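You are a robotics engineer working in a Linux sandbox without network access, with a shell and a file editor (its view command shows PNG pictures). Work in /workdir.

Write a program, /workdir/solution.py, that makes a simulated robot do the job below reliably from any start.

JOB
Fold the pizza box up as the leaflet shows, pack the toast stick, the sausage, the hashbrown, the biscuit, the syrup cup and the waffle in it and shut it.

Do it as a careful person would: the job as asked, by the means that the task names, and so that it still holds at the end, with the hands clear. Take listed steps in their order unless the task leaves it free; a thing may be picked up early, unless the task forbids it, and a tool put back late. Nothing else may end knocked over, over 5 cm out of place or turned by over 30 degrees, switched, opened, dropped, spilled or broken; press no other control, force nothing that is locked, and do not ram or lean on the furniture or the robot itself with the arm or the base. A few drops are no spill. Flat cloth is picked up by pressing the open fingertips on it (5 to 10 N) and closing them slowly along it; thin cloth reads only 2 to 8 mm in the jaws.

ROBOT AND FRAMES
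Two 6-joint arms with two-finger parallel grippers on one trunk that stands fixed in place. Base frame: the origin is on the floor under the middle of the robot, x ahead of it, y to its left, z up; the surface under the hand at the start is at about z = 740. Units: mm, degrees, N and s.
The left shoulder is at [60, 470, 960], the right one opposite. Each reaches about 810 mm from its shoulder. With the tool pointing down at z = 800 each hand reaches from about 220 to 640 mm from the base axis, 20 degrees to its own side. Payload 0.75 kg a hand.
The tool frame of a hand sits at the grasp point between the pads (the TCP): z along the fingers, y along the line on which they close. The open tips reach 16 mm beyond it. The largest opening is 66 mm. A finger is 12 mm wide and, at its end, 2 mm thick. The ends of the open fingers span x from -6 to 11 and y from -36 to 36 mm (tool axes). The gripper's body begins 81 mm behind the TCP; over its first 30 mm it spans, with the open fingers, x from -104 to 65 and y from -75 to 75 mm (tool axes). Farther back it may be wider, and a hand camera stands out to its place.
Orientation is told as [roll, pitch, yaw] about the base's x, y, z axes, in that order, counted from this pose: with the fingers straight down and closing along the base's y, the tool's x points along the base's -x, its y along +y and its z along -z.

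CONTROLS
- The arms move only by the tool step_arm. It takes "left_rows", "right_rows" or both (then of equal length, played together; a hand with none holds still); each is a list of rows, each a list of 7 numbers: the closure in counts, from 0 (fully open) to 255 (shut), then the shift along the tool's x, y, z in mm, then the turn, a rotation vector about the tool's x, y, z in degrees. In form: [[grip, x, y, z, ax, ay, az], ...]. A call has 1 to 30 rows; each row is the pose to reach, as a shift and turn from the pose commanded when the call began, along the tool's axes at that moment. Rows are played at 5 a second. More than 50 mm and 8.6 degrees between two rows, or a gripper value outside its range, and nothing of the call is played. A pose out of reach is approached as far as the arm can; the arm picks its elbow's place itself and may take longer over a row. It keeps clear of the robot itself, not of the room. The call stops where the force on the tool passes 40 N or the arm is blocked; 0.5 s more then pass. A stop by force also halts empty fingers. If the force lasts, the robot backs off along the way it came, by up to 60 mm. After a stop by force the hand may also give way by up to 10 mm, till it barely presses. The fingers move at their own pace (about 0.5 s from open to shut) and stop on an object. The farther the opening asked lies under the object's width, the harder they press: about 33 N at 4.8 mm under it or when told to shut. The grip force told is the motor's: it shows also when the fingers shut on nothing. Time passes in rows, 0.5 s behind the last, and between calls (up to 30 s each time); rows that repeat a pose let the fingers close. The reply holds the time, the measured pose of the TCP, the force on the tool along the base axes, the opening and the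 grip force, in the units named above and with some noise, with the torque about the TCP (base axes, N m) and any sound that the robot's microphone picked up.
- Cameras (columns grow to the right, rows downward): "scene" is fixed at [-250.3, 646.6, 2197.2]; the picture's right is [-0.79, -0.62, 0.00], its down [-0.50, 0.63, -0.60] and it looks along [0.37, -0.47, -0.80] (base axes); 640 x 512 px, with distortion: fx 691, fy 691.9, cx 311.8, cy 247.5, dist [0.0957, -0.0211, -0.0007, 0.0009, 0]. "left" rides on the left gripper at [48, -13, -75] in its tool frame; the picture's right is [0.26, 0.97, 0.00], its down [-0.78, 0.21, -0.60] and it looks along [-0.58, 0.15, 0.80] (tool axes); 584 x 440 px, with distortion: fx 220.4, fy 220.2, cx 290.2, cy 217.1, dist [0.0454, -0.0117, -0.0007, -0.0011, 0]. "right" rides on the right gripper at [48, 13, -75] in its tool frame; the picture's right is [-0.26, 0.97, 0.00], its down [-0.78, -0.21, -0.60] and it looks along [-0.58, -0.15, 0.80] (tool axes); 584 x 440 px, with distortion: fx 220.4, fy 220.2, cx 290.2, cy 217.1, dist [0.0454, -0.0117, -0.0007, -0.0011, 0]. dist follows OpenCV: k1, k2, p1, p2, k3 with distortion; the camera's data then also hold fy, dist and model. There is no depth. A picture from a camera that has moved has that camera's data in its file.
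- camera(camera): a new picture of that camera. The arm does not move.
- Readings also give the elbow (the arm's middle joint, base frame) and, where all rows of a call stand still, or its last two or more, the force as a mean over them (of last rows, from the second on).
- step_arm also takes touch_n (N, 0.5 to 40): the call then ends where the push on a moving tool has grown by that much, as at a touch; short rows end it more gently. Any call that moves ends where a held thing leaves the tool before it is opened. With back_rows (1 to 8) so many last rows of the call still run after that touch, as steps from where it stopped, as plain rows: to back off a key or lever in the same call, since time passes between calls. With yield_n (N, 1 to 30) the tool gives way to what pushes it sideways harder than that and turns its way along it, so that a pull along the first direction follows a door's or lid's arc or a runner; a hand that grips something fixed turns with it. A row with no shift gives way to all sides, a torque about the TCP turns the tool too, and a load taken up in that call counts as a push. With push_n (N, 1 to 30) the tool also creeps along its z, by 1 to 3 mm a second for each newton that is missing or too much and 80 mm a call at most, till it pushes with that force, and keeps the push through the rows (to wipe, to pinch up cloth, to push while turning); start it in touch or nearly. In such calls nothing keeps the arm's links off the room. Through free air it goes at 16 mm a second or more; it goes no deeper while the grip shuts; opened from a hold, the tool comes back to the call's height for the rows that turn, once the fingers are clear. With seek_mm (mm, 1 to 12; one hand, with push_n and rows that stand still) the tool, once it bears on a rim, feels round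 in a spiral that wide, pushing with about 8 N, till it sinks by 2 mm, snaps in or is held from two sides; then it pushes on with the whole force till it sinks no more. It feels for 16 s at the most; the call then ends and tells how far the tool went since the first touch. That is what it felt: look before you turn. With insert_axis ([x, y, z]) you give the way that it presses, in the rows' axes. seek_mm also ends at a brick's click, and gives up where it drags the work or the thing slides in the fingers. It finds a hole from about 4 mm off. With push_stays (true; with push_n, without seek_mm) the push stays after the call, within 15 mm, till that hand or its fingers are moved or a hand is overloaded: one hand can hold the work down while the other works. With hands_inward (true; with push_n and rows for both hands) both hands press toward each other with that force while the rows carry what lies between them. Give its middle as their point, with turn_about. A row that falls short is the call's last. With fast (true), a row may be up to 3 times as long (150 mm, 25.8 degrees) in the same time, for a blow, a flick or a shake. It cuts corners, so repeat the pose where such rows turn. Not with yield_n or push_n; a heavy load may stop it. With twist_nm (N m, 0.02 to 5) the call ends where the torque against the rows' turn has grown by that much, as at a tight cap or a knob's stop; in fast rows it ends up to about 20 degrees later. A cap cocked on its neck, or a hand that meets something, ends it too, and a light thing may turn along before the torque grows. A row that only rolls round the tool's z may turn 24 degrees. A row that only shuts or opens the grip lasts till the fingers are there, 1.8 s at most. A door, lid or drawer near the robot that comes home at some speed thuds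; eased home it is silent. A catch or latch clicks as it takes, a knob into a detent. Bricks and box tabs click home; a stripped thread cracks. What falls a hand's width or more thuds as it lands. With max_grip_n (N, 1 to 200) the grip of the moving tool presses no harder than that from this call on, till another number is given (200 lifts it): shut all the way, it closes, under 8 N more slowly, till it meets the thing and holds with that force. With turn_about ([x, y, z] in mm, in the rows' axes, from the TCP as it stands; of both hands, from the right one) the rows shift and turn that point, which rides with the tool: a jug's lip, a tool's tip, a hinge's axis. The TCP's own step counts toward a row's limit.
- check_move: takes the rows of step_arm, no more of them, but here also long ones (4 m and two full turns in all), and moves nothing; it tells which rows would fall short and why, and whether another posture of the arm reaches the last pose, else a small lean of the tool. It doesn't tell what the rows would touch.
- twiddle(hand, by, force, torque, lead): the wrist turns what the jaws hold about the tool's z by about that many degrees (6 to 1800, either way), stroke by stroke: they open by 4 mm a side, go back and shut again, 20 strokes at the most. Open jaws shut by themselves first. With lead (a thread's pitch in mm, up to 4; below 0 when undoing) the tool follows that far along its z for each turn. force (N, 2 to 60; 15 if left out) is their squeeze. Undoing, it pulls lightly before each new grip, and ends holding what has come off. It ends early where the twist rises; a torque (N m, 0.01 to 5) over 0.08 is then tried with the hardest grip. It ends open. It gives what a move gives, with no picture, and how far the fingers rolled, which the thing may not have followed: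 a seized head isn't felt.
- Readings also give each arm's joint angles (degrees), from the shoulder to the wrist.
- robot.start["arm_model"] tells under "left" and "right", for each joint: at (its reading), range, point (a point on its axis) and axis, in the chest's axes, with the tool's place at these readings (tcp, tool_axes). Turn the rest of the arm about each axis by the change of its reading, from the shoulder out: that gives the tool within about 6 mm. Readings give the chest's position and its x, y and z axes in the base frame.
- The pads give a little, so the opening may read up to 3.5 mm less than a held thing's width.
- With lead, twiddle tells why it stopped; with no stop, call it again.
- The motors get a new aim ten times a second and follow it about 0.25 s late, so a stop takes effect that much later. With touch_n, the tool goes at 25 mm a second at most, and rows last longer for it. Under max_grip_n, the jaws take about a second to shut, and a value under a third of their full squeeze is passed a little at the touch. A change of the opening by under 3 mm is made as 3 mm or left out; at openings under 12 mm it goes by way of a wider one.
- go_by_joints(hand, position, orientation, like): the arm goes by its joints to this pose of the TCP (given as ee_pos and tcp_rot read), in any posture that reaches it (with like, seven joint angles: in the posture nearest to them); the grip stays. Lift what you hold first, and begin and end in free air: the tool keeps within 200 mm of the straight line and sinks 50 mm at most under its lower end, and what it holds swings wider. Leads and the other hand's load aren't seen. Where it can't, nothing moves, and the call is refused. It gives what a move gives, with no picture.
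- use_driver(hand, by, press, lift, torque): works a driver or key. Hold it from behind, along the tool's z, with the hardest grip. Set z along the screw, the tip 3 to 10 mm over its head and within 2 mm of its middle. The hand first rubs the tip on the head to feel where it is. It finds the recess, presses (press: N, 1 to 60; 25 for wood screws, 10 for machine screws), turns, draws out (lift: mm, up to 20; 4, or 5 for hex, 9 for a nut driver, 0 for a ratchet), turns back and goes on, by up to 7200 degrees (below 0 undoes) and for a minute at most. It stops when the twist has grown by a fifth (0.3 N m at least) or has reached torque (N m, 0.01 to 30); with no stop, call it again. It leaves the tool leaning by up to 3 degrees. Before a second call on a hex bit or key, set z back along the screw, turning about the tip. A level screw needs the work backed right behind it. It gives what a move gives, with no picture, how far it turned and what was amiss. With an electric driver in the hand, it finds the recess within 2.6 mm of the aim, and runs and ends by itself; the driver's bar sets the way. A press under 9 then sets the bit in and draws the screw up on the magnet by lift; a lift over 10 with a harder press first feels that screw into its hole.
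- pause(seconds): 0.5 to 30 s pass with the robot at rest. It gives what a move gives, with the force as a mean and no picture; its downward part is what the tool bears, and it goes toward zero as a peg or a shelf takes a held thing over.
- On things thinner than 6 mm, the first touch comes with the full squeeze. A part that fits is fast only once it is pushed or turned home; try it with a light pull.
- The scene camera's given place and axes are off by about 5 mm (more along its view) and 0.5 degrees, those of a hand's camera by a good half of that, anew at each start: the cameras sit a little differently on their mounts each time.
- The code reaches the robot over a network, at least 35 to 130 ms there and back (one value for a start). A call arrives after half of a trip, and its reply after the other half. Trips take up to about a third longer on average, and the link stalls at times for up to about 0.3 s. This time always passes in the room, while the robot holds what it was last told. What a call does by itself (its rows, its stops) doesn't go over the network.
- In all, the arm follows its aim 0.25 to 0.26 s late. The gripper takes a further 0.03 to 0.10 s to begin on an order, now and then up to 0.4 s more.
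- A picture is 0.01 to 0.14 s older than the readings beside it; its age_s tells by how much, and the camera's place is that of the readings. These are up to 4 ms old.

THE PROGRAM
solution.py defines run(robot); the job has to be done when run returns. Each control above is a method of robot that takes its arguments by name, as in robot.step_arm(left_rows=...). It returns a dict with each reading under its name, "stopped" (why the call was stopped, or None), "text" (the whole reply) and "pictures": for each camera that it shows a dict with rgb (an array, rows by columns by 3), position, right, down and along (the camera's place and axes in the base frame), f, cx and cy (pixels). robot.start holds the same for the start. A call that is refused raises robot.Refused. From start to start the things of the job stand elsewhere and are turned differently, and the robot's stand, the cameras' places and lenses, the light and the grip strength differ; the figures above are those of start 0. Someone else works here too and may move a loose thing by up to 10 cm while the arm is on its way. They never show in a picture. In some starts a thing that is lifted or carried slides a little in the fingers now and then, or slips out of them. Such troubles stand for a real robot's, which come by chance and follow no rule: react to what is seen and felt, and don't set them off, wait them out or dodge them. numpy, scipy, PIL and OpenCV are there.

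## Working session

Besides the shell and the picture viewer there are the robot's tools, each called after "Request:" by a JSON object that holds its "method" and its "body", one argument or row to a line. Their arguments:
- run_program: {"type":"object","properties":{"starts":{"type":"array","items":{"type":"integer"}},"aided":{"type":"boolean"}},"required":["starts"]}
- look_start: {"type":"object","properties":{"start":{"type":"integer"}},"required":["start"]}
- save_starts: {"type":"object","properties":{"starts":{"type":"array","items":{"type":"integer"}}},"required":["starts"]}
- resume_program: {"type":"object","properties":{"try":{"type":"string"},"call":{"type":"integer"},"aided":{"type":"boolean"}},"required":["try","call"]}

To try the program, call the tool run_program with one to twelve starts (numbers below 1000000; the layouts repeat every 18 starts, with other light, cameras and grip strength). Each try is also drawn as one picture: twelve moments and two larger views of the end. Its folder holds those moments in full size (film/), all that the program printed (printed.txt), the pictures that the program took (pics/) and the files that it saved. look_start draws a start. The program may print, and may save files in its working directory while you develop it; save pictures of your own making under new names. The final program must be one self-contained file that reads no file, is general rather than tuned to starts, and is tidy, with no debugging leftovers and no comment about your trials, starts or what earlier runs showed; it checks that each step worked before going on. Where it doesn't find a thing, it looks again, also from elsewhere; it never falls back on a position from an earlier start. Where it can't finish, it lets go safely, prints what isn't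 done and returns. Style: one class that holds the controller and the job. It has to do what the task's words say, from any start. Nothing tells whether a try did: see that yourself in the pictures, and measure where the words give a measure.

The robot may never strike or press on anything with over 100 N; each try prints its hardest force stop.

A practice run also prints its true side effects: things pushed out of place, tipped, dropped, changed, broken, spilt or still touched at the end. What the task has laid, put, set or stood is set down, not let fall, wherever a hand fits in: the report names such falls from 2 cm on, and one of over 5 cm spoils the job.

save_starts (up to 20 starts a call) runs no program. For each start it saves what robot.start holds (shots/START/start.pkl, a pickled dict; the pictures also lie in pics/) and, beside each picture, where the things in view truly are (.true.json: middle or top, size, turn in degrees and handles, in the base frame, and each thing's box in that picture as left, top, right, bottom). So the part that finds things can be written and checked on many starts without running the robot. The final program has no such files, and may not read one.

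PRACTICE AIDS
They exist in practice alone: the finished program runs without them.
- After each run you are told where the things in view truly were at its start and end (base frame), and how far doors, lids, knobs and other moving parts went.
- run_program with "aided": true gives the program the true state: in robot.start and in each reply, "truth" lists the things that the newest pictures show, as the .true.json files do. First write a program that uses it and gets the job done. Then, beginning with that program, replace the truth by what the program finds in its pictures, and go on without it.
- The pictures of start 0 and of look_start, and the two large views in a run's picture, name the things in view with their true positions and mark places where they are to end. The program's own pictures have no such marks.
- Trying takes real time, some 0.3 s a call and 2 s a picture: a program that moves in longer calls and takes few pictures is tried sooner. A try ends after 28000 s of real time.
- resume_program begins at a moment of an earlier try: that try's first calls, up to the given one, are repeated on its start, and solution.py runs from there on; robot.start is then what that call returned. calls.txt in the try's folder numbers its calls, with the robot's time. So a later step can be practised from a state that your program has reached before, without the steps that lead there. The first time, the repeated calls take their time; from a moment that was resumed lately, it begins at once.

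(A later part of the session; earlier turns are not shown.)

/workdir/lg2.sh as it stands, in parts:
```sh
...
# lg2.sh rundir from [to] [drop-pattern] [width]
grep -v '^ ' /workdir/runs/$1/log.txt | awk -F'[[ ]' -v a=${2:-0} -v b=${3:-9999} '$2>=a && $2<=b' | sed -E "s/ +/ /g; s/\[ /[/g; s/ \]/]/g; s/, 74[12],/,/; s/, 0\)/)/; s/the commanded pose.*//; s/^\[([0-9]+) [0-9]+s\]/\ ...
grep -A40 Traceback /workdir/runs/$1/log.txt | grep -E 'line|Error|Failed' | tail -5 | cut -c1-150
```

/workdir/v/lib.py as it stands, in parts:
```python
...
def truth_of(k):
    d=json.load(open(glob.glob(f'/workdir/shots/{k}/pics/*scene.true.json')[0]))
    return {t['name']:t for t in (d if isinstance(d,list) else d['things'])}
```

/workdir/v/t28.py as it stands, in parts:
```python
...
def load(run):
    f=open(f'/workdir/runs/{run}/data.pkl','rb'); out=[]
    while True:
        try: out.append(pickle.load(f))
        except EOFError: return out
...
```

```bash
cd /workdir; grep -E 'RETRY|MARK stage7|plan|gripped|lowered [a-z]+ |NOTE|spot' runs/078_start247/log.txt | awk -F'[[ ]' '$2>=1180' | sed -E 's/ +/ /g; s/the commanded pose.*//; s/ box .*//; s/tilt 0//' | cut -c1-150 | head -44; grep -E '^\[9(4|5)[0-9] ' runs/078_start247/log.txt | sed -E 's/ +/ /g' | cut -c1-230; sed -n 940,958p runs/078_start247/calls.txt | cut -c1-150
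```

```text
[1180 2348s] gripped waffle tip [201.2 176. 3.4] err [ 0.3 -0.5 -0.6] w 48.9 gf 2.5 F [-0.1 -0.6 0.4]
[1186 2361s] lowered waffle tip [56.4 39.6 17.1] err [ 5.4 -0.4 8.6] w 48.3 gf 3.7 F [-10.5 -0. 22.1]
[1190 2366s] spot waffle right 0.35 at [59. 39.3 3. ] 0 err [-6.2 -3.6] -16.0 1  
[1192 2372s] spot waffle scene 0.46 at [62.3 40.7 3. ] 0 err [-4.5 0. ] -16.0 1  
[1192 2372s] plan 42 waffle right [0. 0. 0.] [270. 0. 0.] [51. 40. 3.]
[1196 2382s] spot waffle right 0.41 at [65. 39.9 3. ] 0 err [-2. 1.2] -16.0 1  
[1203 2394s] gripped waffle tip [65.4 40.5 7.6] err [0.4 0.6 0.6] w 48.9 gf 2.0 F [ 0.9 -0.6 -0.1]
[1211 2406s] lowered waffle tip [59.3 39.7 17.1] err [ 8.3 -0.3 8.6] w 46.5 gf 2.7 F [-5.3 1. 24.6]
[1215 2412s] spot waffle right 0.30 at [36.9 39.8 3. ] 3 err [-9.1 -7.4] 0.0 -2 tilt 22 
[1217 2418s] spot waffle scene 0.40 at [41.5 43.4 3. ] -31 err [-1.5 2.2] 0.0 -38 tilt 22 
[1220 2428s] spot waffle left 0.26 at [36.9 42.5 3. ] -4 err [-4.2 -1.5] 0.0 -11 tilt 22 
[1220 2428s] plan 49 waffle right [0. 0. 6.4] [270. 0. 0.] [51. 40. 3.]
[1222 2434s] RETRY pack_next the arm stopped short: out of reach
[1232 2455s] spot waffle scene 0.40 at [41.3 43.5 3. ] -31 err [-1.5 2.2] 0.0 -38 tilt 22 
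[1235 2466s] spot waffle left 0.28 at [36. 43.4 3. ] -4 err [-5.4 -1.5] 0.0 -11 tilt 22 
[1235 2466s] plan 49 waffle right [0. 0. 6.4] [270. 0. 0.] [51. 40. 3.]
[1237 2472s] RETRY pack_next the arm stopped short: out of reach
[1247 2493s] spot waffle scene 0.40 at [41.3 43.5 3. ] -31 err [-1.5 2.2] 0.0 -38 tilt 22 
[1250 2504s] spot waffle left 0.27 at [36.9 42.6 3. ] -4 err [-4.1 -1.5] 0.0 -11 tilt 22 
[1250 2504s] plan 49 waffle right [0. 0. 6.4] [270. 0. 0.] [51. 40. 3.]
[1252 2510s] RETRY pack_next the arm stopped short: out of reach
[1262 2531s] spot waffle scene 0.40 at [41.4 43.6 3. ] -28 err [-1.5 2.2] 0.0 -35 tilt 22 
[1265 2542s] spot waffle left 0.28 at [35.9 43.4 3. ] -4 err [-5.3 -1.6] 0.0 -11 tilt 22 
[1265 2542s] plan 49 waffle right [0. 0. 6.4] [270. 0. 0.] [51. 40. 3.]
[1267 2548s] RETRY pack_next the arm stopped short: out of reach
[943 1862s] gripped toast stick tip [221. 117. 22.1] err [-0.1 0.1 0.8] w 28.2 gf 3.8 F [-0.9 -0.8 1.2] box (376, -166, 741, 18, 0) NFE=90 front=90 top=79 inner=100 FBE=94 far=89 FFE=90
[953 1878s] lowered toast stick tip [-49.7 -41. 16.1] err [2.3 2.3 5.4] w 25.8 gf 3.1 F [-3. -1.2 16.2] box (322, -268, 745, 44, 2) NFE=90 near=89 front=90 top=79 inner=100 FBE=94 far=88 FFE=90
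[957 1884s] spot toast stick right 0.40 at [-51.6 -39.8 3. ] 89 err [-6. -0.9] 0.0 2 tilt 0 
[959 1890s] look scene 8/206 d [ 42.8 100. -27.6] flap=69~2/64 NW=99~2/91
940 1855.7 s step_arm
941 1856.8 s step_arm
942 1858.0 s step_arm
943 1861.7 s step_arm
944 1863.3 s step_arm
945 1867.7 s step_arm
946 1869.4 s step_arm
947 1870.6 s step_arm
948 1871.7 s step_arm
949 1872.9 s step_arm
950 1874.0 s step_arm
951 1876.0 s step_arm
952 1877.2 s step_arm
953 1878.3 s step_arm
954 1880.0 s step_arm
955 1881.8 s step_arm
956 1883.6 s step_arm
957 1883.6 s camera
958 1890.3 s step_arm
```

```bash
cd /workdir; grep -E 'RETRY|MARK stage7|plan|gripped|lowered [a-z]+ |NOTE|spot.*(left|right)' runs/078_start248/log.txt | awk -F'[[ ]' '$2>=739' | sed -E 's/ +/ /g; s/the commanded pose.*//; s/ box .*//; s/tilt 0//' | cut -c1-140 | head -75
```

```text
[739 1597s] MARK stage7 call 739
[740 1597s] plan 69 toast stick left [ 0. 32. 0.] [ 0. 32. 0.] [-42.1 19.5 3. ]
[743 1613s] spot toast stick left 0.54 at [ 57.1 185.6 12. ] -39 err [ 0. -1.8] 0.0 1  
[749 1625s] gripped toast stick tip [ 59.1 184.3 18.2] err [ 0.1 0.2 -0.1] w 26.4 gf 3.1 F [-0.8 -1.1 -1.2]
[760 1647s] NOTE ['stopped in row 3 (left hand): the force on the tool passed its limit at 44 N (the readings are from after the stop); 
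[771 1669s] lowered toast stick tip [ 61. 182. 22.4] err [ 2. -2.2 2.6] w 26.2 gf 2.8 F [ 0.3 -0.8 0.3]
[774 1674s] RETRY pack_next the arm stopped short: stopped in row 3 (left hand): the force on the tool passed its limit at 44 N (the reading
[780 1686s] plan 52 toast stick left [180. -12. 0.] [180. -12. 0.] [ -7.2 198.9 0. ]
[782 1698s] spot toast stick left 0.40 at [ 94.5 261.7 12. ] -46 err [-3.2 -1. ] 0.0 0  
[786 1707s] gripped toast stick tip [ 95. 261.4 17.4] err [-0.2 0.5 0.5] w 25.6 gf 6.0 F [-0.6 0. 0.5]
[791 1718s] lowered toast stick tip [ -6.6 197.9 6.1] err [ 0.7 0.2 -0.2] w 25.6 gf 5.4 F [ 1.3 -0.6 0. ]
[795 1723s] spot toast stick left 0.47 at [ -6.4 196.2 0. ] 79 err [-1.8 -1.5] 0.0 0  
[798 1731s] plan 2 toast stick right [0. 0. 0.] [0. 0. 0.] [-52. -41. 3.]
[802 1743s] spot toast stick right 0.40 at [ -3.1 200.3 0. ] 79 err [-1.8 1. ] 0.0 0  
[810 1757s] gripped toast stick tip [ -3.6 200.1 4.6] err [-0.5 -0.2 0.6] w 25.6 gf 5.4 F [-0.1 -0.2 0.2]
[815 1767s] lowered toast stick tip [-51.6 -41.2 8. ] err [ 0.4 -0.2 -0.5] w 25.6 gf 5.9 F [ 0.4 -0.6 0.9]
[819 1772s] spot toast stick right 0.41 at [-54. -38.1 3. ] -88 err [-4.4 2.3] 0.0 1  
[821 1778s] plan 51 sausage left [180. -12. 0.] [180. -12. 0.] [ -6. 198.6 0. ]
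[823 1788s] spot sausage left 0.38 at [133.2 309.8 12. ] -52 err [-3.8 -1. ] 0.0 0  
[826 1795s] gripped sausage tip [134.4 309. 17.8] err [0.5 0. 1. ] w 19.6 gf 3.8 F [0.3 1. 0.7]
[832 1806s] lowered sausage tip [ -6.6 198.1 5.4] err [-0.4 0.6 -0.9] w 19.6 gf 3.7 F [-1.2 2.9 -0.8]
[836 1812s] spot sausage left 0.29 at [-11.4 156.4 0. ] -88 err [ 1.5 -41.5] 0.0 12  
[839 1819s] plan 2 sausage right [0. 0. 0.] [0. 0. 0.] [-12. -49. 3.]
[843 1832s] spot sausage right 0.34 at [ -3.4 200.4 0. ] 76 err [0.2 1. ] 0.0 -3  
[850 1844s] gripped sausage tip [ -2.2 201.3 5.4] err [1.1 0.9 1.4] w 19.8 gf 3.3 F [-1.8 -1.5 -0.2]
[857 1856s] lowered sausage tip [-11.8 -49. 8.7] err [ 0.2 -0. 0.2] w 19.8 gf 2.8 F [-0.3 0.6 -0.2]
[861 1862s] spot sausage right 0.41 at [-13.5 -50. 3. ] -88 err [-3.8 -1. ] 0.0 1  
[863 1868s] plan 54 hashbrown left [180. -12. 0.] [180. -12. 0.] [ 23.2 192.7 0. ]
[865 1876s] spot hashbrown left 0.80 at [173.2 384.8 12. ] 37 err [-1.5 -3.8] 0.0 -1  
[871 1888s] gripped hashbrown tip [173.4 384.1 17.1] err [ 0.9 -0.2 0.2] w 46.2 gf 5.0 F [ 0.1 -1.2 0.9]
[877 1900s] lowered hashbrown tip [ 22.7 191.7 6. ] err [-0.9 -0.4 -0.4] w 46.2 gf 4.4 F [ 1.8 -4.8 -0.8]
[881 1905s] spot hashbrown left 0.58 at [ 21.9 192.9 0. ] -55 err [-3.2 0. ] 0.0 0  
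[884 1913s] plan 3 hashbrown right [0. 0. 0.] [0. 0. 0.] [ 43. -51. 3.]
[888 1925s] spot hashbrown right 0.55 at [ 25.3 194.4 0. ] -55 err [-0.8 0. ] 0.0 0  
[894 1937s] gripped hashbrown tip [ 25.3 194.3 4.4] err [-0. -0. 0.4] w 46.2 gf 3.8 F [-2.6 -2.3 0.5]
[900 1948s] lowered hashbrown tip [ 42.7 -51.7 8.7] err [-0.3 -0.7 0.2] w 46.2 gf 4.0 F [-2.3 0.2 1.9]
[904 1953s] spot hashbrown right 0.47 at [ 38.9 -52.8 3. ] 88 err [-5.7 -0.6] 0.0 -2  
[906 1960s] plan 59 biscuit left [315. -22. 0.] [285. -22. 0.] [ -6.3 198.5 0. ]
[908 1970s] spot biscuit left 0.23 at [229.3 317.6 12. ] -10 err [-4. -3.] 0.0 -6  
[913 1980s] gripped biscuit tip [231.4 315.4 18. ] err [0.6 0. 0.4] w 48.0 gf 5.8 F [ 0.4 -0.5 0.3]
[923 1996s] lowered biscuit tip [ -7. 195. 7.1] err [-0.8 -1. 0. ] w 48.0 gf 6.2 F [ 1.6 -2.2 -1.5]
[927 2001s] spot biscuit left 0.57 at [ -7.6 198.8 0. ] -10 err [-3.2 1. ] 0.0 -6  
[929 2008s] plan 6 biscuit right [105. -12. 0.] [ 45. -12. 0.] [-53. 53. 3.]
[933 2021s] spot biscuit right 0.50 at [ -5.2 194.1 0. ] -10 err [-0.8 -2.8] 0.0 -6  
[941 2034s] gripped biscuit tip [ -5.4 196.4 4.4] err [-0.1 0.8 -0.5] w 49.2 gf 3.7 F [-0.9 0.1 0.6]
[945 2043s] lowered biscuit tip [-53.6 53.2 9.1] err [ 0.5 -0.8 -0.3] w 49.2 gf 3.4 F [ 0.3 -0.3 -0.4]
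[949 2048s] spot biscuit right 0.58 at [-57.1 51.2 3. ] -10 err [-2. -3.7] 0.0 -2  
[951 2055s] plan 50 syrup cup left [300. -12. 0.] [285. -12. 0.] [ -5.3 195.9 0. ]
[953 2065s] spot syrup cup left 0.44 at [244.5 442.3 12. ] -10 err [-2.8 -6.5] 0.0 -6  
[957 2074s] gripped syrup cup tip [244.3 441.2 16.5] err [-0.7 0.1 -0.3] w 41.8 gf 2.7 F [ 0.9 -0.6 0.6]
[965 2088s] lowered syrup cup tip [ -5.3 194.3 5.8] err [-0.1 -0.3 -0.5] w 41.8 gf 3.4 F [ 1.3 -3.1 -2.2]
[969 2093s] spot syrup cup left 0.38 at [ -4.1 195.6 0. ] -10 err [-0.8 -1. ] 0.0 -6  
[972 2101s] plan 1 syrup cup right [120. 0. 0.] [0. 0. 0.] [-6. 23. 3.]
[976 2113s] spot syrup cup right 0.43 at [ -5. 197.7 0. ] -10 err [-3.2 2.8] 0.0 -6  
[979 2121s] gripped syrup cup tip [ -4.9 198. 4.3] err [0.2 0.2 0.3] w 42.8 gf 3.7 F [-1.1 -1.3 -0.1]
[984 2130s] lowered syrup cup tip [-5.7 23.8 7.9] err [ 0.3 0.8 -0.6] w 42.8 gf 3.5 F [-0.2 -0.8 -0.5]
[988 2136s] spot syrup cup right 0.35 at [-8.9 21. 3. ] -10 err [-4.4 0.2] 0.0 -2  
[991 2144s] plan 72 waffle left [270. -22. 0.] [270. -22. 0.] [ 24.3 189.9 0. ]
[993 2152s] spot waffle left 0.24 at [290.3 378.6 12. ] 43 err [-11.5 2.8] 0.0 0  
[997 2161s] gripped waffle tip [291.7 378. 17.7] err [0.6 0.2 0.1] w 45.2 gf 2.8 F [-0.3 0.4 -0.6]
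[997 2161s] RETRY pack_next the waffle isn't between the fingers
[1002 2171s] plan 72 waffle left [270. -22. 0.] [270. -22. 0.] [ 24.4 189.9 0. ]
[1004 2182s] spot waffle left 0.31 at [287.2 374.1 12. ] 43 err [-11. 2.8] 0.0 -1  
[1010 2193s] gripped waffle tip [287.2 373.2 18.4] err [-0.8 -0.1 0.9] w 46.0 gf 4.7 F [ 1.2 -0. -0.4]
[1010 2193s] RETRY pack_next the waffle isn't between the fingers
[1015 2203s] plan 72 waffle left [270. -22. 0.] [270. -22. 0.] [ 24.2 190. 0. ]
[1017 2214s] spot waffle left 0.34 at [289.4 361.2 12. ] 43 err [-3. -2.8] 0.0 -2  
[1023 2225s] gripped waffle tip [291.5 359.8 17.6] err [ 1.3 -0.6 0. ] w 45.6 gf 10.4 F [0.4 0.5 0.3]
[1023 2225s] RETRY pack_next the waffle isn't between the fingers
[1028 2235s] plan 73 waffle left [270. -22. 0.] [270. -22. 0.] [ 24.3 190.2 0. ]
[1030 2246s] spot waffle left 0.37 at [280.7 361.6 12. ] 43 err [-10.8 3. ] 0.0 0  
[1035 2256s] gripped waffle tip [281.3 360.5 17.9] err [-0.2 -0.3 0.3] w 47.8 gf 2.5 F [0.9 0.2 0.3]
[1040 2266s] lowered waffle tip [ 26. 189. 6.9] err [ 1.1 -0.2 -0.2] w 47.8 gf 2.7 F [-0.3 1.3 -0.9]
[1044 2271s] spot waffle left 0.25 at [ 31.3 180. 0. ] 34 err [-2.2 -0.8] 0.0 0  
[1047 2279s] plan 16 waffle right [90. 0. 0.] [270. 0. 0.] [51. 40. 3.]
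```

```bash
cd /workdir; cat > v/t30.py <<'EOF'
import sys,pickle,numpy as np,cv2
# usage: run call call ...  -> montage of shots
run=sys.argv[1]; ims=[]
for c in sys.argv[2:]:
    p=pickle.load(open(f'/workdir/runs/{run}/shot{int(c):04d}.pkl','rb'))[0]
    im=p['rgb'][...,::-1].copy()
    if p['name']=='scene': im=cv2.resize(im[100:400,150:550],(584,440))
    cv2.putText(im,f"{c} {p['name']}",(5,20),0,0.6,(0,0,255),2); ims.append(im)
while len(ims)%2 and len(ims)>1: ims.append(ims[0]*0)
cv2.imwrite('/workdir/v/a.png',np.vstack([np.hstack(ims[i:i+2]) for i in range(0,len(ims),2)]))
EOF
python3 v/t30.py 078_start247 1051 1145 1190 1215
```

```text
(no output)
```

View /workdir/v/a.png

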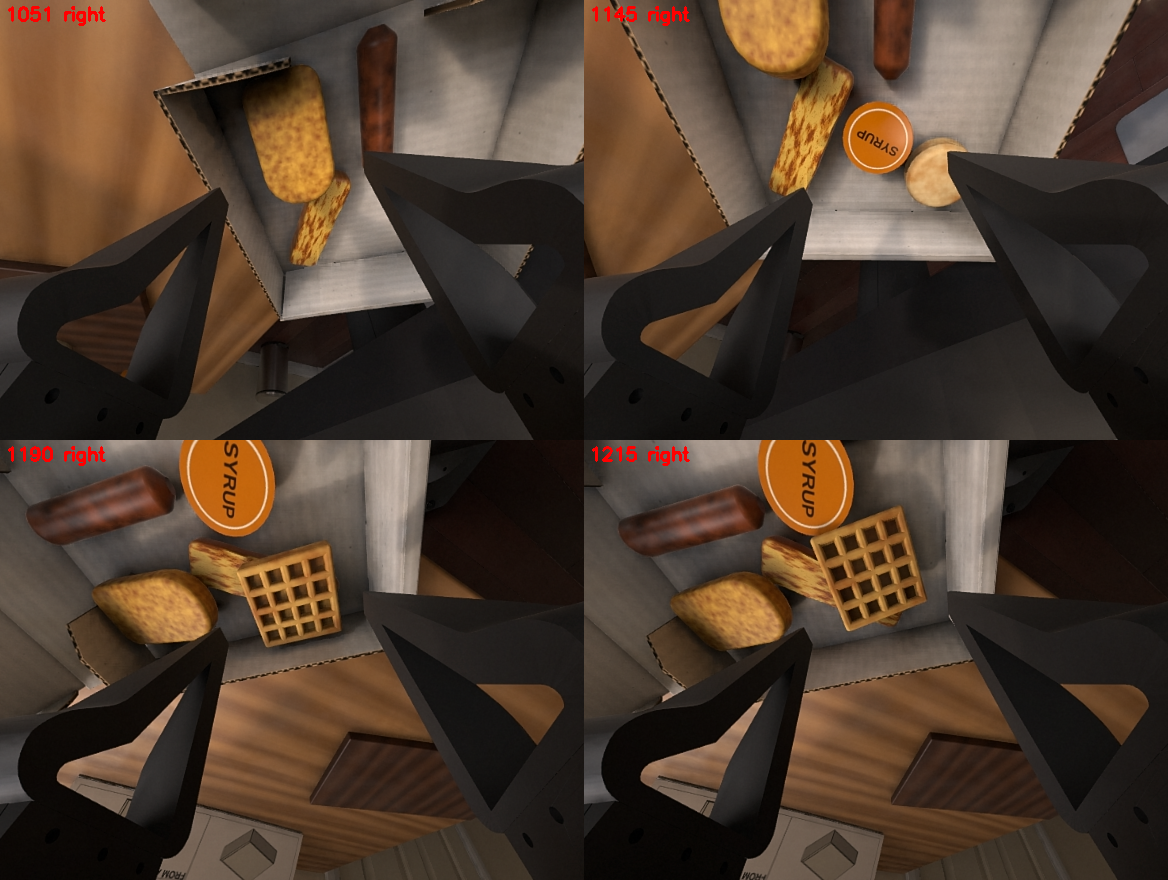

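```bash
cd /workdir; cat v/lib.py | head -40; cat v/t28.py
```

```text
import glob,pickle,sys,json,types
exec(''.join(open(f).read()+'\n' for f in sorted(glob.glob('/workdir/src/[a-x]_*.py'))))
np.set_printoptions(suppress=True, precision=2, linewidth=200)
def job_of(start):
    return PizzaBoxJob(types.SimpleNamespace(start=start))
def shot(run, k=0):
    f=sorted(glob.glob(f'/workdir/runs/{run}/shot*.pkl'))[k] if isinstance(k,int) else f'/workdir/runs/{run}/shot{k}.pkl'
    pic,state,cov,shift,truth,calls=pickle.load(open(f,'rb'))
    j=job_of({}); j.state,j.covariance,j.camera_shift=state,cov,shift
    return j,pic,truth
def truth_of(k):
    d=json.load(open(glob.glob(f'/workdir/shots/{k}/pics/*scene.true.json')[0]))
    return {t['name']:t for t in (d if isinstance(d,list) else d['things'])}
import sys,re
exec(open('/workdir/v/lib.py').read())
np.set_printoptions(suppress=True,precision=1,linewidth=200)
def load(run):
    f=open(f'/workdir/runs/{run}/data.pkl','rb'); out=[]
    while True:
        try: out.append(pickle.load(f))
        except EOFError: return out
for spec in sys.argv[1:]:
    run,t,n=spec.split(':'); t=float(t); D=load(run)
    shots=[pickle.load(open(f,'rb')) for f in sorted(glob.glob(f'/workdir/runs/{run}/shot*.pkl'))]
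    log=open(f'/workdir/runs/{run}/log.txt').read()
    call=max(int(c) for c,s in re.findall(r'\[(\d+) (\d+)s\]',log) if int(s)<t-3)
    j=job_of({}); j.state=[s for s in shots if s[5]>call][0][1]
    i=max(k for k,d in enumerate(D) if d[0]['time_s']<=t+0.5); print(spec)
    for d in D[i-int(n):i+1]:
        j.reading=r=d[0]; o=[round(r['time_s'])]
        for h in HANDS[::-1]:
            o+=[h[0],len(d[1].get(h+'_rows',[])),j.local(j.pose(h)[0]),'aim',j.local(forward(h,d[3][h])[0]),'F',vec(*r[h+'_contact_force'])@turn(Z*j.state[BOX][2]),'T',np.round(vec(*r[h+'_ft_torque'])@turn(Z*j.state[BOX][2]),2)][:None if h=='right' else -2]
        print(*o)
    print('   q',np.delete(r['right_joint angles'],2).round())
```

```bash
cd /workdir; awk -F'[[ ]' '$2>=1085 && $2<=1150' runs/078_start238/log.txt | sed -E 's/ +/ /g; s/the commanded pose.*//; s/ (NFE|FFE|front|top|inner|near|far)=[0-9]+//g; s/ w [0-9.]+ gf [0-9.-]+//; s/ err \[[^]]*\]//' | cut -c1-190
```

```text
[1086 2222s] spot waffle right 0.32 at [ 30. -61.8 3. ] 1 0.0 2 tilt 0 
[1088 2224s] spot waffle right 0.22 at [ 27.3 -68. 3. ] 16 0.0 17 tilt 0 
[1091 2234s] look scene 210/1 d [6.5 2. 1. ] 
[1091 2234s] spot waffle scene 0.40 at [52.2 34.7 3. ] 3 0.0 5 tilt 0 
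[1094 2243s] look left 66/9 d [5.3 2.9 0.9]~0/79 NW=99~2/91
[1094 2243s] spot toast stick left 0.57 at [-50.7 -41. 3. ] -88 0.0 2 tilt 0 
[1094 2243s] spot sausage left 0.58 at [ -9.6 -51.6 3. ] -88 0.0 2 tilt 0 
[1094 2243s] spot hashbrown left 0.55 at [ 41.7 -52.2 3. ] -88 0.0 1 tilt 0 
[1094 2243s] spot biscuit left 0.54 at [-45.8 44. 3. ] -1 0.0 -7 tilt 0 
[1094 2243s] spot syrup cup left 0.39 at [-5. 14.2 3. ] -1 0.0 -7 tilt 0 
[1094 2243s] spot waffle left 0.22 at [52.3 37.2 3. ] 1 0.0 2 tilt 0 
[1097 2253s] look scene 208/1 d [6.7 1.9 1. ] 
[1097 2253s] spot biscuit scene 0.71 at [-50.2 44.6 3. ] -1 0.0 -7 tilt 0 
[1100 2262s] look left 64/9 d [5.4 2.8 0.8]~0/79 NW=99~2/91
[1100 2262s] spot toast stick left 0.50 at [-50.7 -41. 3. ] 88 0.0 -1 tilt 0 
[1100 2262s] spot sausage left 0.58 at [ -9.6 -51.6 3. ] -88 0.0 2 tilt 0 
[1100 2262s] spot hashbrown left 0.53 at [ 41.7 -52.2 3. ] -88 0.0 1 tilt 0 
[1100 2262s] spot biscuit left 0.58 at [-46.4 45.7 3. ] -1 0.0 -7 tilt 0 
[1100 2262s] spot syrup cup left 0.36 at [-6.3 14.3 3. ] -1 0.0 -7 tilt 0 
[1100 2262s] spot waffle left 0.25 at [52.3 37.2 3. ] 1 0.0 2 tilt 0 
[1100 2262s] MARK stage8 call 1100
[1100 2262s] shut (array([0., 1., 0.]), 0) [0. 1. 0.] 0 -48 69.38387575454087 0.01560103688501459 0.11331694295123988
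[1110 2287s] behind tip [ 0.7 -171.2 49.8] F [-0.6 -1.2 -0.2] box (385, -111, 741, 1, 0) NBE=95 back=38 lid=31 FW=95 FBE=93
[1111 2288s] push [-148.8 47.5] miss 3.1 tip [ 2.7 -150.3 47.1] F [ 1.4 -0.5 -0.9] box (385, -111, 741, 1, 0) NBE=95 back=41 lid=31 FW=95 FBE=93
[1112 2290s] push [-140.4 54.8] miss 3.1 tip [ -0.1 -142.2 52.4] F [-1.5 -0.7 -0.5] box (385, -111, 741, 1, 0) NBE=95 back=50 lid=31 FW=95 FBE=93
[1113 2291s] push [-130.7 60.7] miss 3.2 tip [ 2.2 -133. 60.8] F [-1.2 -1.5 -0.7] box (385, -111, 741, 1, 0) NBE=95 back=58 lid=33 FW=95 FBE=93
[1114 2292s] push [-120.3 64.8] miss 2.3 tip [ 1.2 -122.3 64.9] F [ 0.3 -1.4 0. ] box (385, -111, 741, 1, 0) NBE=95 back=67 lid=37 FW=95 FBE=93
[1115 2294s] push [-109.3 67. ] miss 4.0 tip [ 3.3 -111.4 66.6] F [ 0.3 -1.1 0.5] box (385, -111, 741, 1, 0) NBE=95 back=76 lid=40 FW=95 FBE=93
[1116 2295s] push [-98. 67.4] miss 4.3 tip [ 2.9 -101.1 66.6] F [ 1.5 0.3 -0.4] box (385, -111, 741, 1, 0) NBE=95 back=84 lid=43 FW=95 FBE=93
[1117 2297s] push [-84. 77.] miss 4.1 tip [ 2.6 -87.1 76.3] F [-0.3 -1.6 0.6] box (385, -111, 741, 1, 0) NBE=95 back=88 lid=46 FW=95 FBE=93
[1118 2299s] push [-57. 88.] miss 4.0 tip [ 3.2 -59.4 87.7] F [ 0.9 -0.5 -0.6] box (385, -110, 741, 1, 0) NBE=95 back=90 lid=54 FW=95 FBE=93
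[1120 2305s] push [-20. 93.] miss 1.8 tip [ 0.3 -21.3 94.1] F [-0.3 0.1 -0.5] box (384, -92, 741, 1, 0) back=90 flap=65 lid=59 FW=95 NW=91 FBE=93
[1126 2312s] tucked tip [ -0.3 81.5 105.8] F [-0.2 2.8 -1.7] box (384, -92, 741, 1, 0) back=85 flap=122 lid=66 FW=95 NW=91
[1127 2314s] push [-8. 84.] miss 4.6 tip [ 2.1 -12. 83.2] F [ 1.6 -1. 0.4] box (385, -92, 741, 1, 0) back=89 flap=134 lid=70 FW=95 NW=91
[1127 2314s] guide tip [ 0.1 84.4 83.3] F [-0.7 3.4 -1.3] box (385, -92, 741, 1, 0) back=89 flap=134 lid=70 FW=95 NW=91
[1128 2317s] push [ 1. 76.] miss 9.1 tip [ 5.8 -6. 76.5] F [-1.5 -5. 2.7] box (389, -93, 741, 1, 0) back=90 flap=129 lid=75 FW=95 NW=91
[1128 2317s] guide tip [ 3.3 90.5 64.2] F [-0.4 3.9 -1.1] box (389, -93, 741, 1, 0) back=90 flap=129 lid=75 FW=95 NW=91
[1129 2318s] push [ 6. 69.] miss 13.3 tip [ 8.7 -2.2 74.9] F [-2.7 -9.1 10.3] box (391, -90, 741, 1, 0) back=91 flap=128 lid=76 FW=95 NW=91
[1129 2318s] RETRY shut the lid is caught
[1136 2336s] look scene 165/29 d [11.9 2.6 0.6] back=54~1/nan lid=41~2/nan
[1136 2336s] shut (array([0., 1., 0.]), 0) [0. 1. 0.] 0 -48 94.76724203077893 0.18733136856776808 0.5535478925637087
[1142 2356s] behind tip [ -0.2 -152.9 62. ] F [-2.5 -0.2 0.6] box (390, -89, 741, 1, 0) NBE=91 back=50 lid=46 FW=95 FBE=91
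[1143 2358s] push [-130.5 60.8] miss 2.5 tip [ 2.2 -131.7 60.4] F [-0.1 -0.7 -0.9] box (390, -89, 741, 1, 0) NBE=91 back=56 lid=46 FW=95 FBE=91
[1144 2359s] push [-124.3 63.4] miss 2.1 tip [ 1.9 -125.4 63.1] F [-0.1 -0.5 -0.6] box (390, -89, 741, 1, 0) NBE=91 back=62 lid=46 FW=95 FBE=91
[1145 2360s] push [-118. 65.4] miss 3.4 tip [ 2.8 -119.2 64.1] F [ 1.5 0.1 -1.2] box (390, -89, 741, 1, 0) NBE=91 back=68 lid=46 FW=95 FBE=91
[1146 2362s] push [-111.4 66.8] miss 3.5 tip [ 1.8 -113.7 64.8] F [ 0.2 -1.1 -1.3] box (390, -89, 741, 1, 0) NBE=91 back=72 lid=49 FW=95 FBE=91
[1147 2363s] push [-104.7 67.4] miss 3.8 tip [ 1.7 -107.1 65. ] F [ 1.6 -0.6 -0.2] box (390, -89, 741, 1, 0) NBE=91 back=78 lid=52 FW=95 FBE=91
[1148 2364s] push [-98. 67.4] miss 3.0 tip [ 1.7 -100.4 66.6] F [ 0.5 -1. -0.6] box (390, -89, 741, 1, 0) NBE=91 back=82 lid=53 FW=95 FBE=91
[1149 2366s] push [-84. 77.] miss 3.9 tip [ 2.6 -85.2 74.4] F [-0.9 -0.6 -0.2] box (390, -89, 741, 1, 0) NBE=91 back=85 lid=56 FW=95 FBE=91
[1150 2368s] push [-57. 88.] miss 2.3 tip [ 0.8 -59. 87.1] F [-0.4 -1.5 -1. ] box (389, -89, 741, 1, 0) back=88 flap=76 lid=58 FW=95 FBE=91
```

```bash
cd /workdir; awk -F'[[ ]' '($2>=1116 && $2<=1129) || ($2>=1150 && $2<=1203)' runs/078_start238/log.txt | grep -E 'push|RETRY' | sed -E 's/ +/ /g; s/the commanded pose.*//; s/ w [0-9.]+ gf [0-9.-]+//; s/ err \[[^]]*\]//; s/push.*miss//' | cut -c1-190 | awk 'NR<=7 || /RETRY/ || /lid=(6[5-9]|7)/'; ls runs/078_start238/shot11[2-6]*.pkl runs/078_start238/shot12* | xargs -n1 basename | tr '\n' ' '; ls runs/078_start238/film
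```

```text
[1116 2295s]  4.3 tip [ 2.9 -101.1 66.6] F [ 1.5 0.3 -0.4] box (385, -111, 741, 1, 0) NBE=95 front=90 top=79 inner=100 back=84 lid=43 FW=95 FBE=93
[1117 2297s]  4.1 tip [ 2.6 -87.1 76.3] F [-0.3 -1.6 0.6] box (385, -111, 741, 1, 0) NBE=95 front=90 top=79 inner=100 back=88 lid=46 FW=95 FBE=93
[1118 2299s]  4.0 tip [ 3.2 -59.4 87.7] F [ 0.9 -0.5 -0.6] box (385, -110, 741, 1, 0) NBE=95 front=90 top=79 inner=100 back=90 lid=54 FW=95 FBE=93
[1120 2305s]  1.8 tip [ 0.3 -21.3 94.1] F [-0.3 0.1 -0.5] box (384, -92, 741, 1, 0) top=79 inner=100 back=90 flap=65 lid=59 FW=95 NW=91 FBE=93
[1127 2314s]  4.6 tip [ 2.1 -12. 83.2] F [ 1.6 -1. 0.4] box (385, -92, 741, 1, 0) front=90 top=79 inner=100 back=89 flap=134 lid=70 FW=95 NW=91
[1128 2317s]  9.1 tip [ 5.8 -6. 76.5] F [-1.5 -5. 2.7] box (389, -93, 741, 1, 0) front=90 top=79 inner=100 back=90 flap=129 lid=75 FW=95 NW=91
[1129 2318s]  13.3 tip [ 8.7 -2.2 74.9] F [-2.7 -9.1 10.3] box (391, -90, 741, 1, 0) front=90 top=79 inner=100 back=91 flap=128 lid=76 FW=95 NW=91
[1129 2318s] RETRY shut the lid is caught
[1152 2374s]  2.8 tip [ -0.9 -22.3 91.6] F [0.6 0.5 0.3] box (389, -89, 741, 1, 0) front=90 top=79 inner=100 back=90 flap=76 lid=66 FW=95 NW=91
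[1161 2386s]  1.7 tip [ 1.2 -6.9 83.3] F [-0.4 -0.4 -0.6] box (390, -96, 741, 0, 0) front=90 top=79 inner=100 flap=88 lid=79 FW=95 NW=91 far=89
[1162 2389s]  8.1 tip [ 3.7 0.7 83.2] F [-6.4 -7.1 9.8] box (391, -95, 741, 0, 0) front=90 top=79 inner=100 flap=93 lid=76 FW=95 NW=91 far=89
[1162 2389s] RETRY shut the lid is caught
[1195 2456s]  8.2 tip [ 3.7 -0.2 83.2] F [-4.7 -7.9 12. ] box (395, -102, 741, 1, 0) front=90 top=79 inner=100 flap=90 lid=76 FW=95 NW=91 far=89
[1195 2456s] RETRY shut the lid is caught
shot1122.pkl shot1126.pkl shot1136.pkl shot1156.pkl shot1160.pkl shot1169.pkl 00_0s.png
01_64s.png
02_183s.png
03_374s.png
04_695s.png
05_960s.png
06_1462s.png
07_1798s.png
08_1914s.png
09_2068s.png
10_2253s.png
11_2470s.pngls: cannot access 'runs/078_start238/shot12*': No such file or directory
```

```bash
cd /workdir; python3 v/t30.py 078_start238 1122 1126 1156 1160
```

```text
(no output)
```

View /workdir/v/a.png

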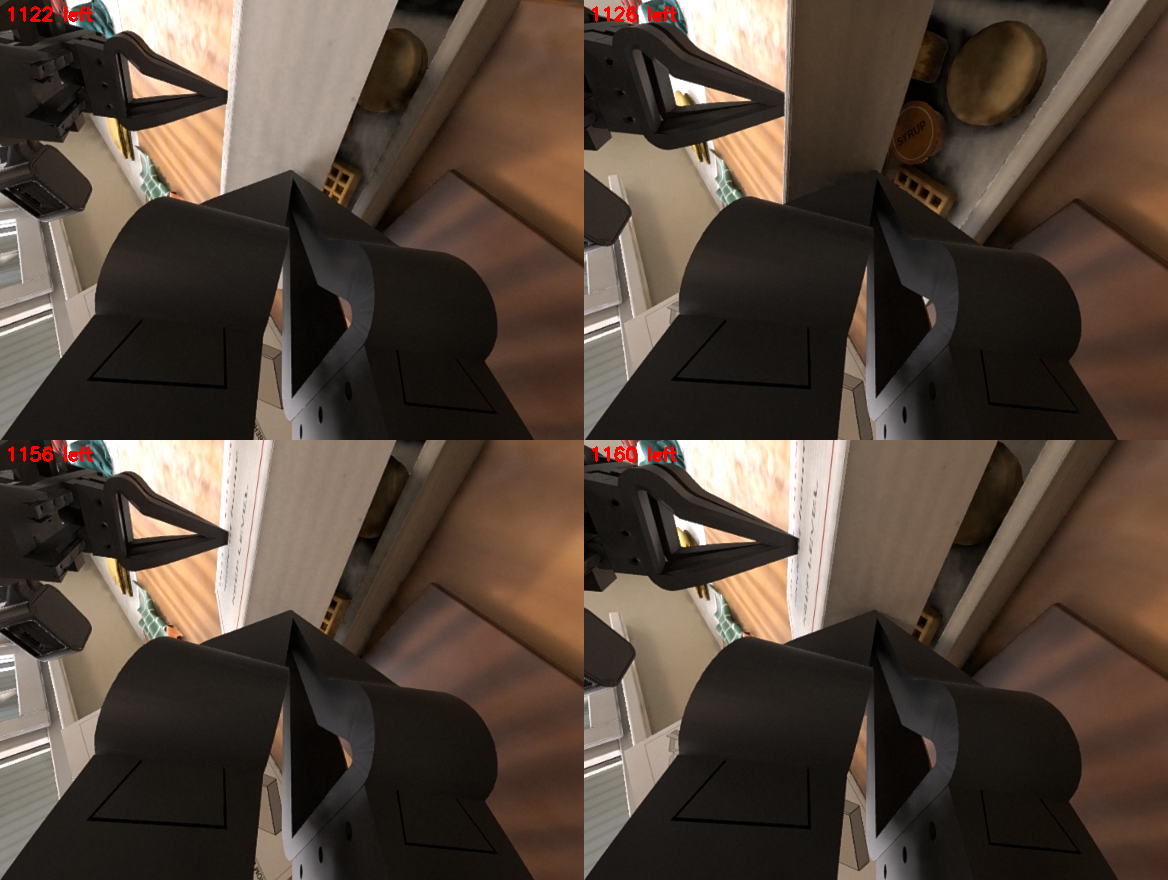

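```bash
cd /workdir; python3 - <<'EOF'
exec(open('/workdir/v/lib.py').read())
for n in ('waffle','biscuit','toast stick','hashbrown','sausage','syrup cup'):
    print(n, sorted({tuple(truth_of(k)[n]['size']) for k in range(18) if n in truth_of(k)}))
print(truth_of(0)['waffle'])
EOF
grep -E 'RETRY|plan|gripped|lowered [a-z]+ |NOTE|spot.*(left|right)' runs/078_start248/log.txt | awk -F'[[ ]' '$2>=1047' | sed -E 's/ +/ /g; s/the commanded pose.*//; s/ box .*//; s/tilt 0//' | cut -c1-140 | head -30; grep -h 'gripped waffle' runs/07[0-9]*/log.txt | sed -E 's/.* w ([0-9.]+) gf ([0-9.]+).*/\1:\2/' | tr '\n' ' '; echo; grep -h 'spot waffle [lr]' runs/07[0-9]*/log.txt | sed -E 's/.*waffle (.).* (0\.[0-9]+) at.*err *(\[[^]]*\]).*/\1\2\3/; s/ +/ /g' | tr '\n' ' '
```

```text
waffle [(55.0, 55.0, 17.0)]
biscuit [(51.0, 51.0, 24.0)]
toast stick [(99.0, 27.0, 20.0)]
hashbrown [(80.0, 48.0, 17.0)]
sausage [(85.0, 20.0, 20.0)]
syrup cup [(46.0, 46.0, 22.0)]
{'name': 'waffle', 'centre': [526.0, 3.0, 760.0], 'size': [55.0, 55.0, 17.0], 'yaw': -99.0, 'tilt': 0, 'foot_top_z': [752.0, 769.0]}
[1047 2279s] plan 16 waffle right [90. 0. 0.] [270. 0. 0.] [51. 40. 3.]
[1052 2294s] spot waffle right 0.44 at [ 31.7 180.8 0. ] 34 err [-2.2 0.5] 0.0 0  
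[1057 2304s] gripped waffle tip [ 32.7 181.4 4.3] err [1. 0.6 0.3] w 43.8 gf 7.0 F [2.1 1.8 1. ]
[1057 2304s] RETRY pack_next the waffle isn't between the fingers
[1063 2316s] plan 17 waffle right [90. 0. 0.] [270. 0. 0.] [51. 40. 3.]
[1068 2332s] spot waffle right 0.43 at [ 34.6 183. 0. ] 34 err [-1.8 1. ] 0.0 -1  
[1072 2342s] gripped waffle tip [ 33.9 183. 3.6] err [-0.7 -0. -0.4] w 44.0 gf 3.0 F [-1.3 -1.4 0.6]
[1072 2342s] RETRY pack_next the waffle isn't between the fingers
[1078 2354s] plan 16 waffle right [90. 0. 0.] [270. 0. 0.] [51. 40. 3.]
[1083 2371s] spot waffle right 0.46 at [ 30. 178.8 0. ] 34 err [0.5 1. ] 0.0 0  
[1087 2380s] gripped waffle tip [ 30.2 179.3 4.2] err [0.2 0.6 0.2] w 40.2 gf 11.1 F [2.2 0.3 0.9]
[1087 2380s] RETRY pack_next the waffle isn't between the fingers
[1093 2393s] plan 17 waffle right [90. 0. 0.] [270. 0. 0.] [51. 40. 3.]
[1098 2410s] spot waffle right 0.46 at [ 34. 181. 0.] 34 err [0.2 1.5] 0.0 -1  
[1106 2424s] gripped waffle tip [ 33.2 180.6 4.5] err [-0.7 -0.4 0.5] w 42.2 gf 2.9 F [-1.8 -2.2 0.3]
[1106 2424s] RETRY pack_next the waffle isn't between the fingers
48.7:1.7 49.0:2.6 48.7:2.7 48.4:2.4 48.4:2.0 48.0:2.3 48.4:2.7 48.4:2.6 48.4:2.2 48.4:2.8 44.9:10.9 47.7:3.0 48.5:2.6 46.7:3.9 46.1:4.3 45.4:5.5 45.8:4.8 48.3:2.1 48.9:2.5 48.9:2.0 45.2:2.8 46.0:4.7 45.6:10.4 47.8:2.5 43.8:7.0 44.0:3.0 40.2:11.1 42.2:2.9 
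l0.40[-1.2 -6. ] l0.08[-6.3 16. ] l0.39[ 0. -6.] l0.04[-7.4 13. ] l0.41[ 0. -7.] l0.07[-6.7 14.9] l0.38[-0.8 -6. ] l0.08[-5.6 13. ] l0.39[-0.5 -6. ] l0.08[-7.4 13. ] l0.39[-0.5 -5.8] l0.07[-7.7 14.7] l0.39[-0.2 -6.8] l0.06[-5.6 12.9] l0.39[-0.2 -5.8] l0.04[-6.6 11.9] l0.39[-0.5 -6.5] l0.08[-6.6 14.9] l0.37[-1. -7.2] l0.48[-2.5 -6.5] l0.32[-6.2 -4. ] l0.36[-7. -5.] r0.47[ 0.8 -2.8] r0.40[0. 0.2] r0.50[ 1.2 -1. ] r0.56[ 2.7 -1.5] l0.46[ 2.3 -1.3] r0.57[7. 0.8] r0.32[-13.2 -98.8] r0.22[ -15.7 -105. ] l0.22[4.3 2.8] l0.25[4.6 2.6] l0.43[-3.5 -1.5] l0.41[-3.5 -1.8] l0.44[-3. -1.8] l0.49[-3.2 -0.2] l0.42[-4.8 0. ] l0.36[-6.2 0.8] r0.42[-2.5 0.8] r0.35[-6.2 -3.6] r0.41[-2. 1.2] r0.30[-9.1 -7.4] l0.26[-4.2 -1.5] l0.28[-5.4 -1.5] l0.27[-4.1 -1.5] l0.28[-5.3 -1.6] l0.24[-11.5 2.8] l0.31[-11. 2.8] l0.34[-3. -2.8] l0.37[-10.8 3. ] l0.25[-2.2 -0.8] r0.44[-2.2 0.5] r0.43[-1.8 1. ] r0.46[0.5 1. ] r0.46[0.2 1.5] 
```

```bash
cd /workdir; python3 v/t30.py 078_start248 993 1017 >/dev/null; cp v/a.png v/a1.png; python3 v/t30.py 078_start238 1085 1086 2>/dev/null || ls runs/078_start238/shot108*; python3 -c "
import cv2,numpy as np
a=cv2.imread('/workdir/v/a1.png');b=cv2.imread('/workdir/v/a.png');cv2.imwrite('/workdir/v/a.png',np.vstack([a,b]))"; grep -E '^\[108[0-9]' runs/078_start238/log.txt | cut -c1-150; sed -n '/def learn_colours/,/def calibrate/p;/def top_view/,/^    def /p' src/c_vision.py
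```

```text
runs/078_start238/shot1086.pkl
runs/078_start238/shot1088.pkl
[1082 2217s] lowered waffle tip [52.3 39.6  9.4] err [ 0.2 -0.4 -0.7] w 48.5 gf 1.9 F [-0.3  0.  -1.1] box (385, -112, 741, 1, 0) near=89 NBE=95 front
[1086 2222s] spot waffle right 0.32 at [ 30.  -61.8   3. ] 1 err [-13.2 -98.8] 0.0 2 tilt 0 
[1088 2224s] spot waffle right 0.22 at [ 27.3 -68.    3. ] 16 err [ -15.7 -105. ] 0.0 17 tilt 0 
    def learn_colours(self, pictures):
        """Balances a camera's white on the card, in these pictures too, and notes the colour of the table's wood."""
        name = pictures[0]["name"]
        card = np.concatenate([p["rgb"][self.silhouette(p, self.state, PANELS) > 0] for p in pictures]).astype(float)
        card = card[(card.min(1) > 70) & (card.max(1) < 250) & (card[:, 0] < 1.6 * card[:, 2])]
        if len(card) < 500:
            raise Failed(f"the {name} camera doesn't see the box")
        gains = CARD_COLOUR * np.median(card[:, 1:2] / card, 0)
        self.gains[name] = self.gains.get(name, 1) * gains
        for picture in pictures:
            picture["rgb"] = tinted(picture["rgb"], gains)
        colours = np.array([self.colours(picture["rgb"], 1.5) for picture in pictures])
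        wooden = (colours[..., 0] > 0.25) & (colours[..., 1] > 0.3) & (colours[..., 2] > np.log(50))
        self.wood[name] = np.median(colours[wooden], 0)

    def calibrate(self, pictures):
    def top_view(self, picture, height, corner, size, scale):
        """The picture as seen from straight above at that height; rows run along x, columns along y."""
        x, y = np.meshgrid(*(corner[i] + np.arange(0, size[i], scale) for i in (0, 1)), indexing="ij")
        place, axes = self.camera_pose(picture)
        points = (np.stack([x, y, np.full_like(x, height)], -1) - place) @ axes
        spot = pixels(picture, points).astype(np.float32)
        spot[np.hypot(points[..., 0], points[..., 1]) > 1.8 * points[..., 2]] = -9
        return cv2.remap(picture["rgb"], spot[..., 0], spot[..., 1], cv2.INTER_LINEAR)

    def find_blank(self, picture):
```

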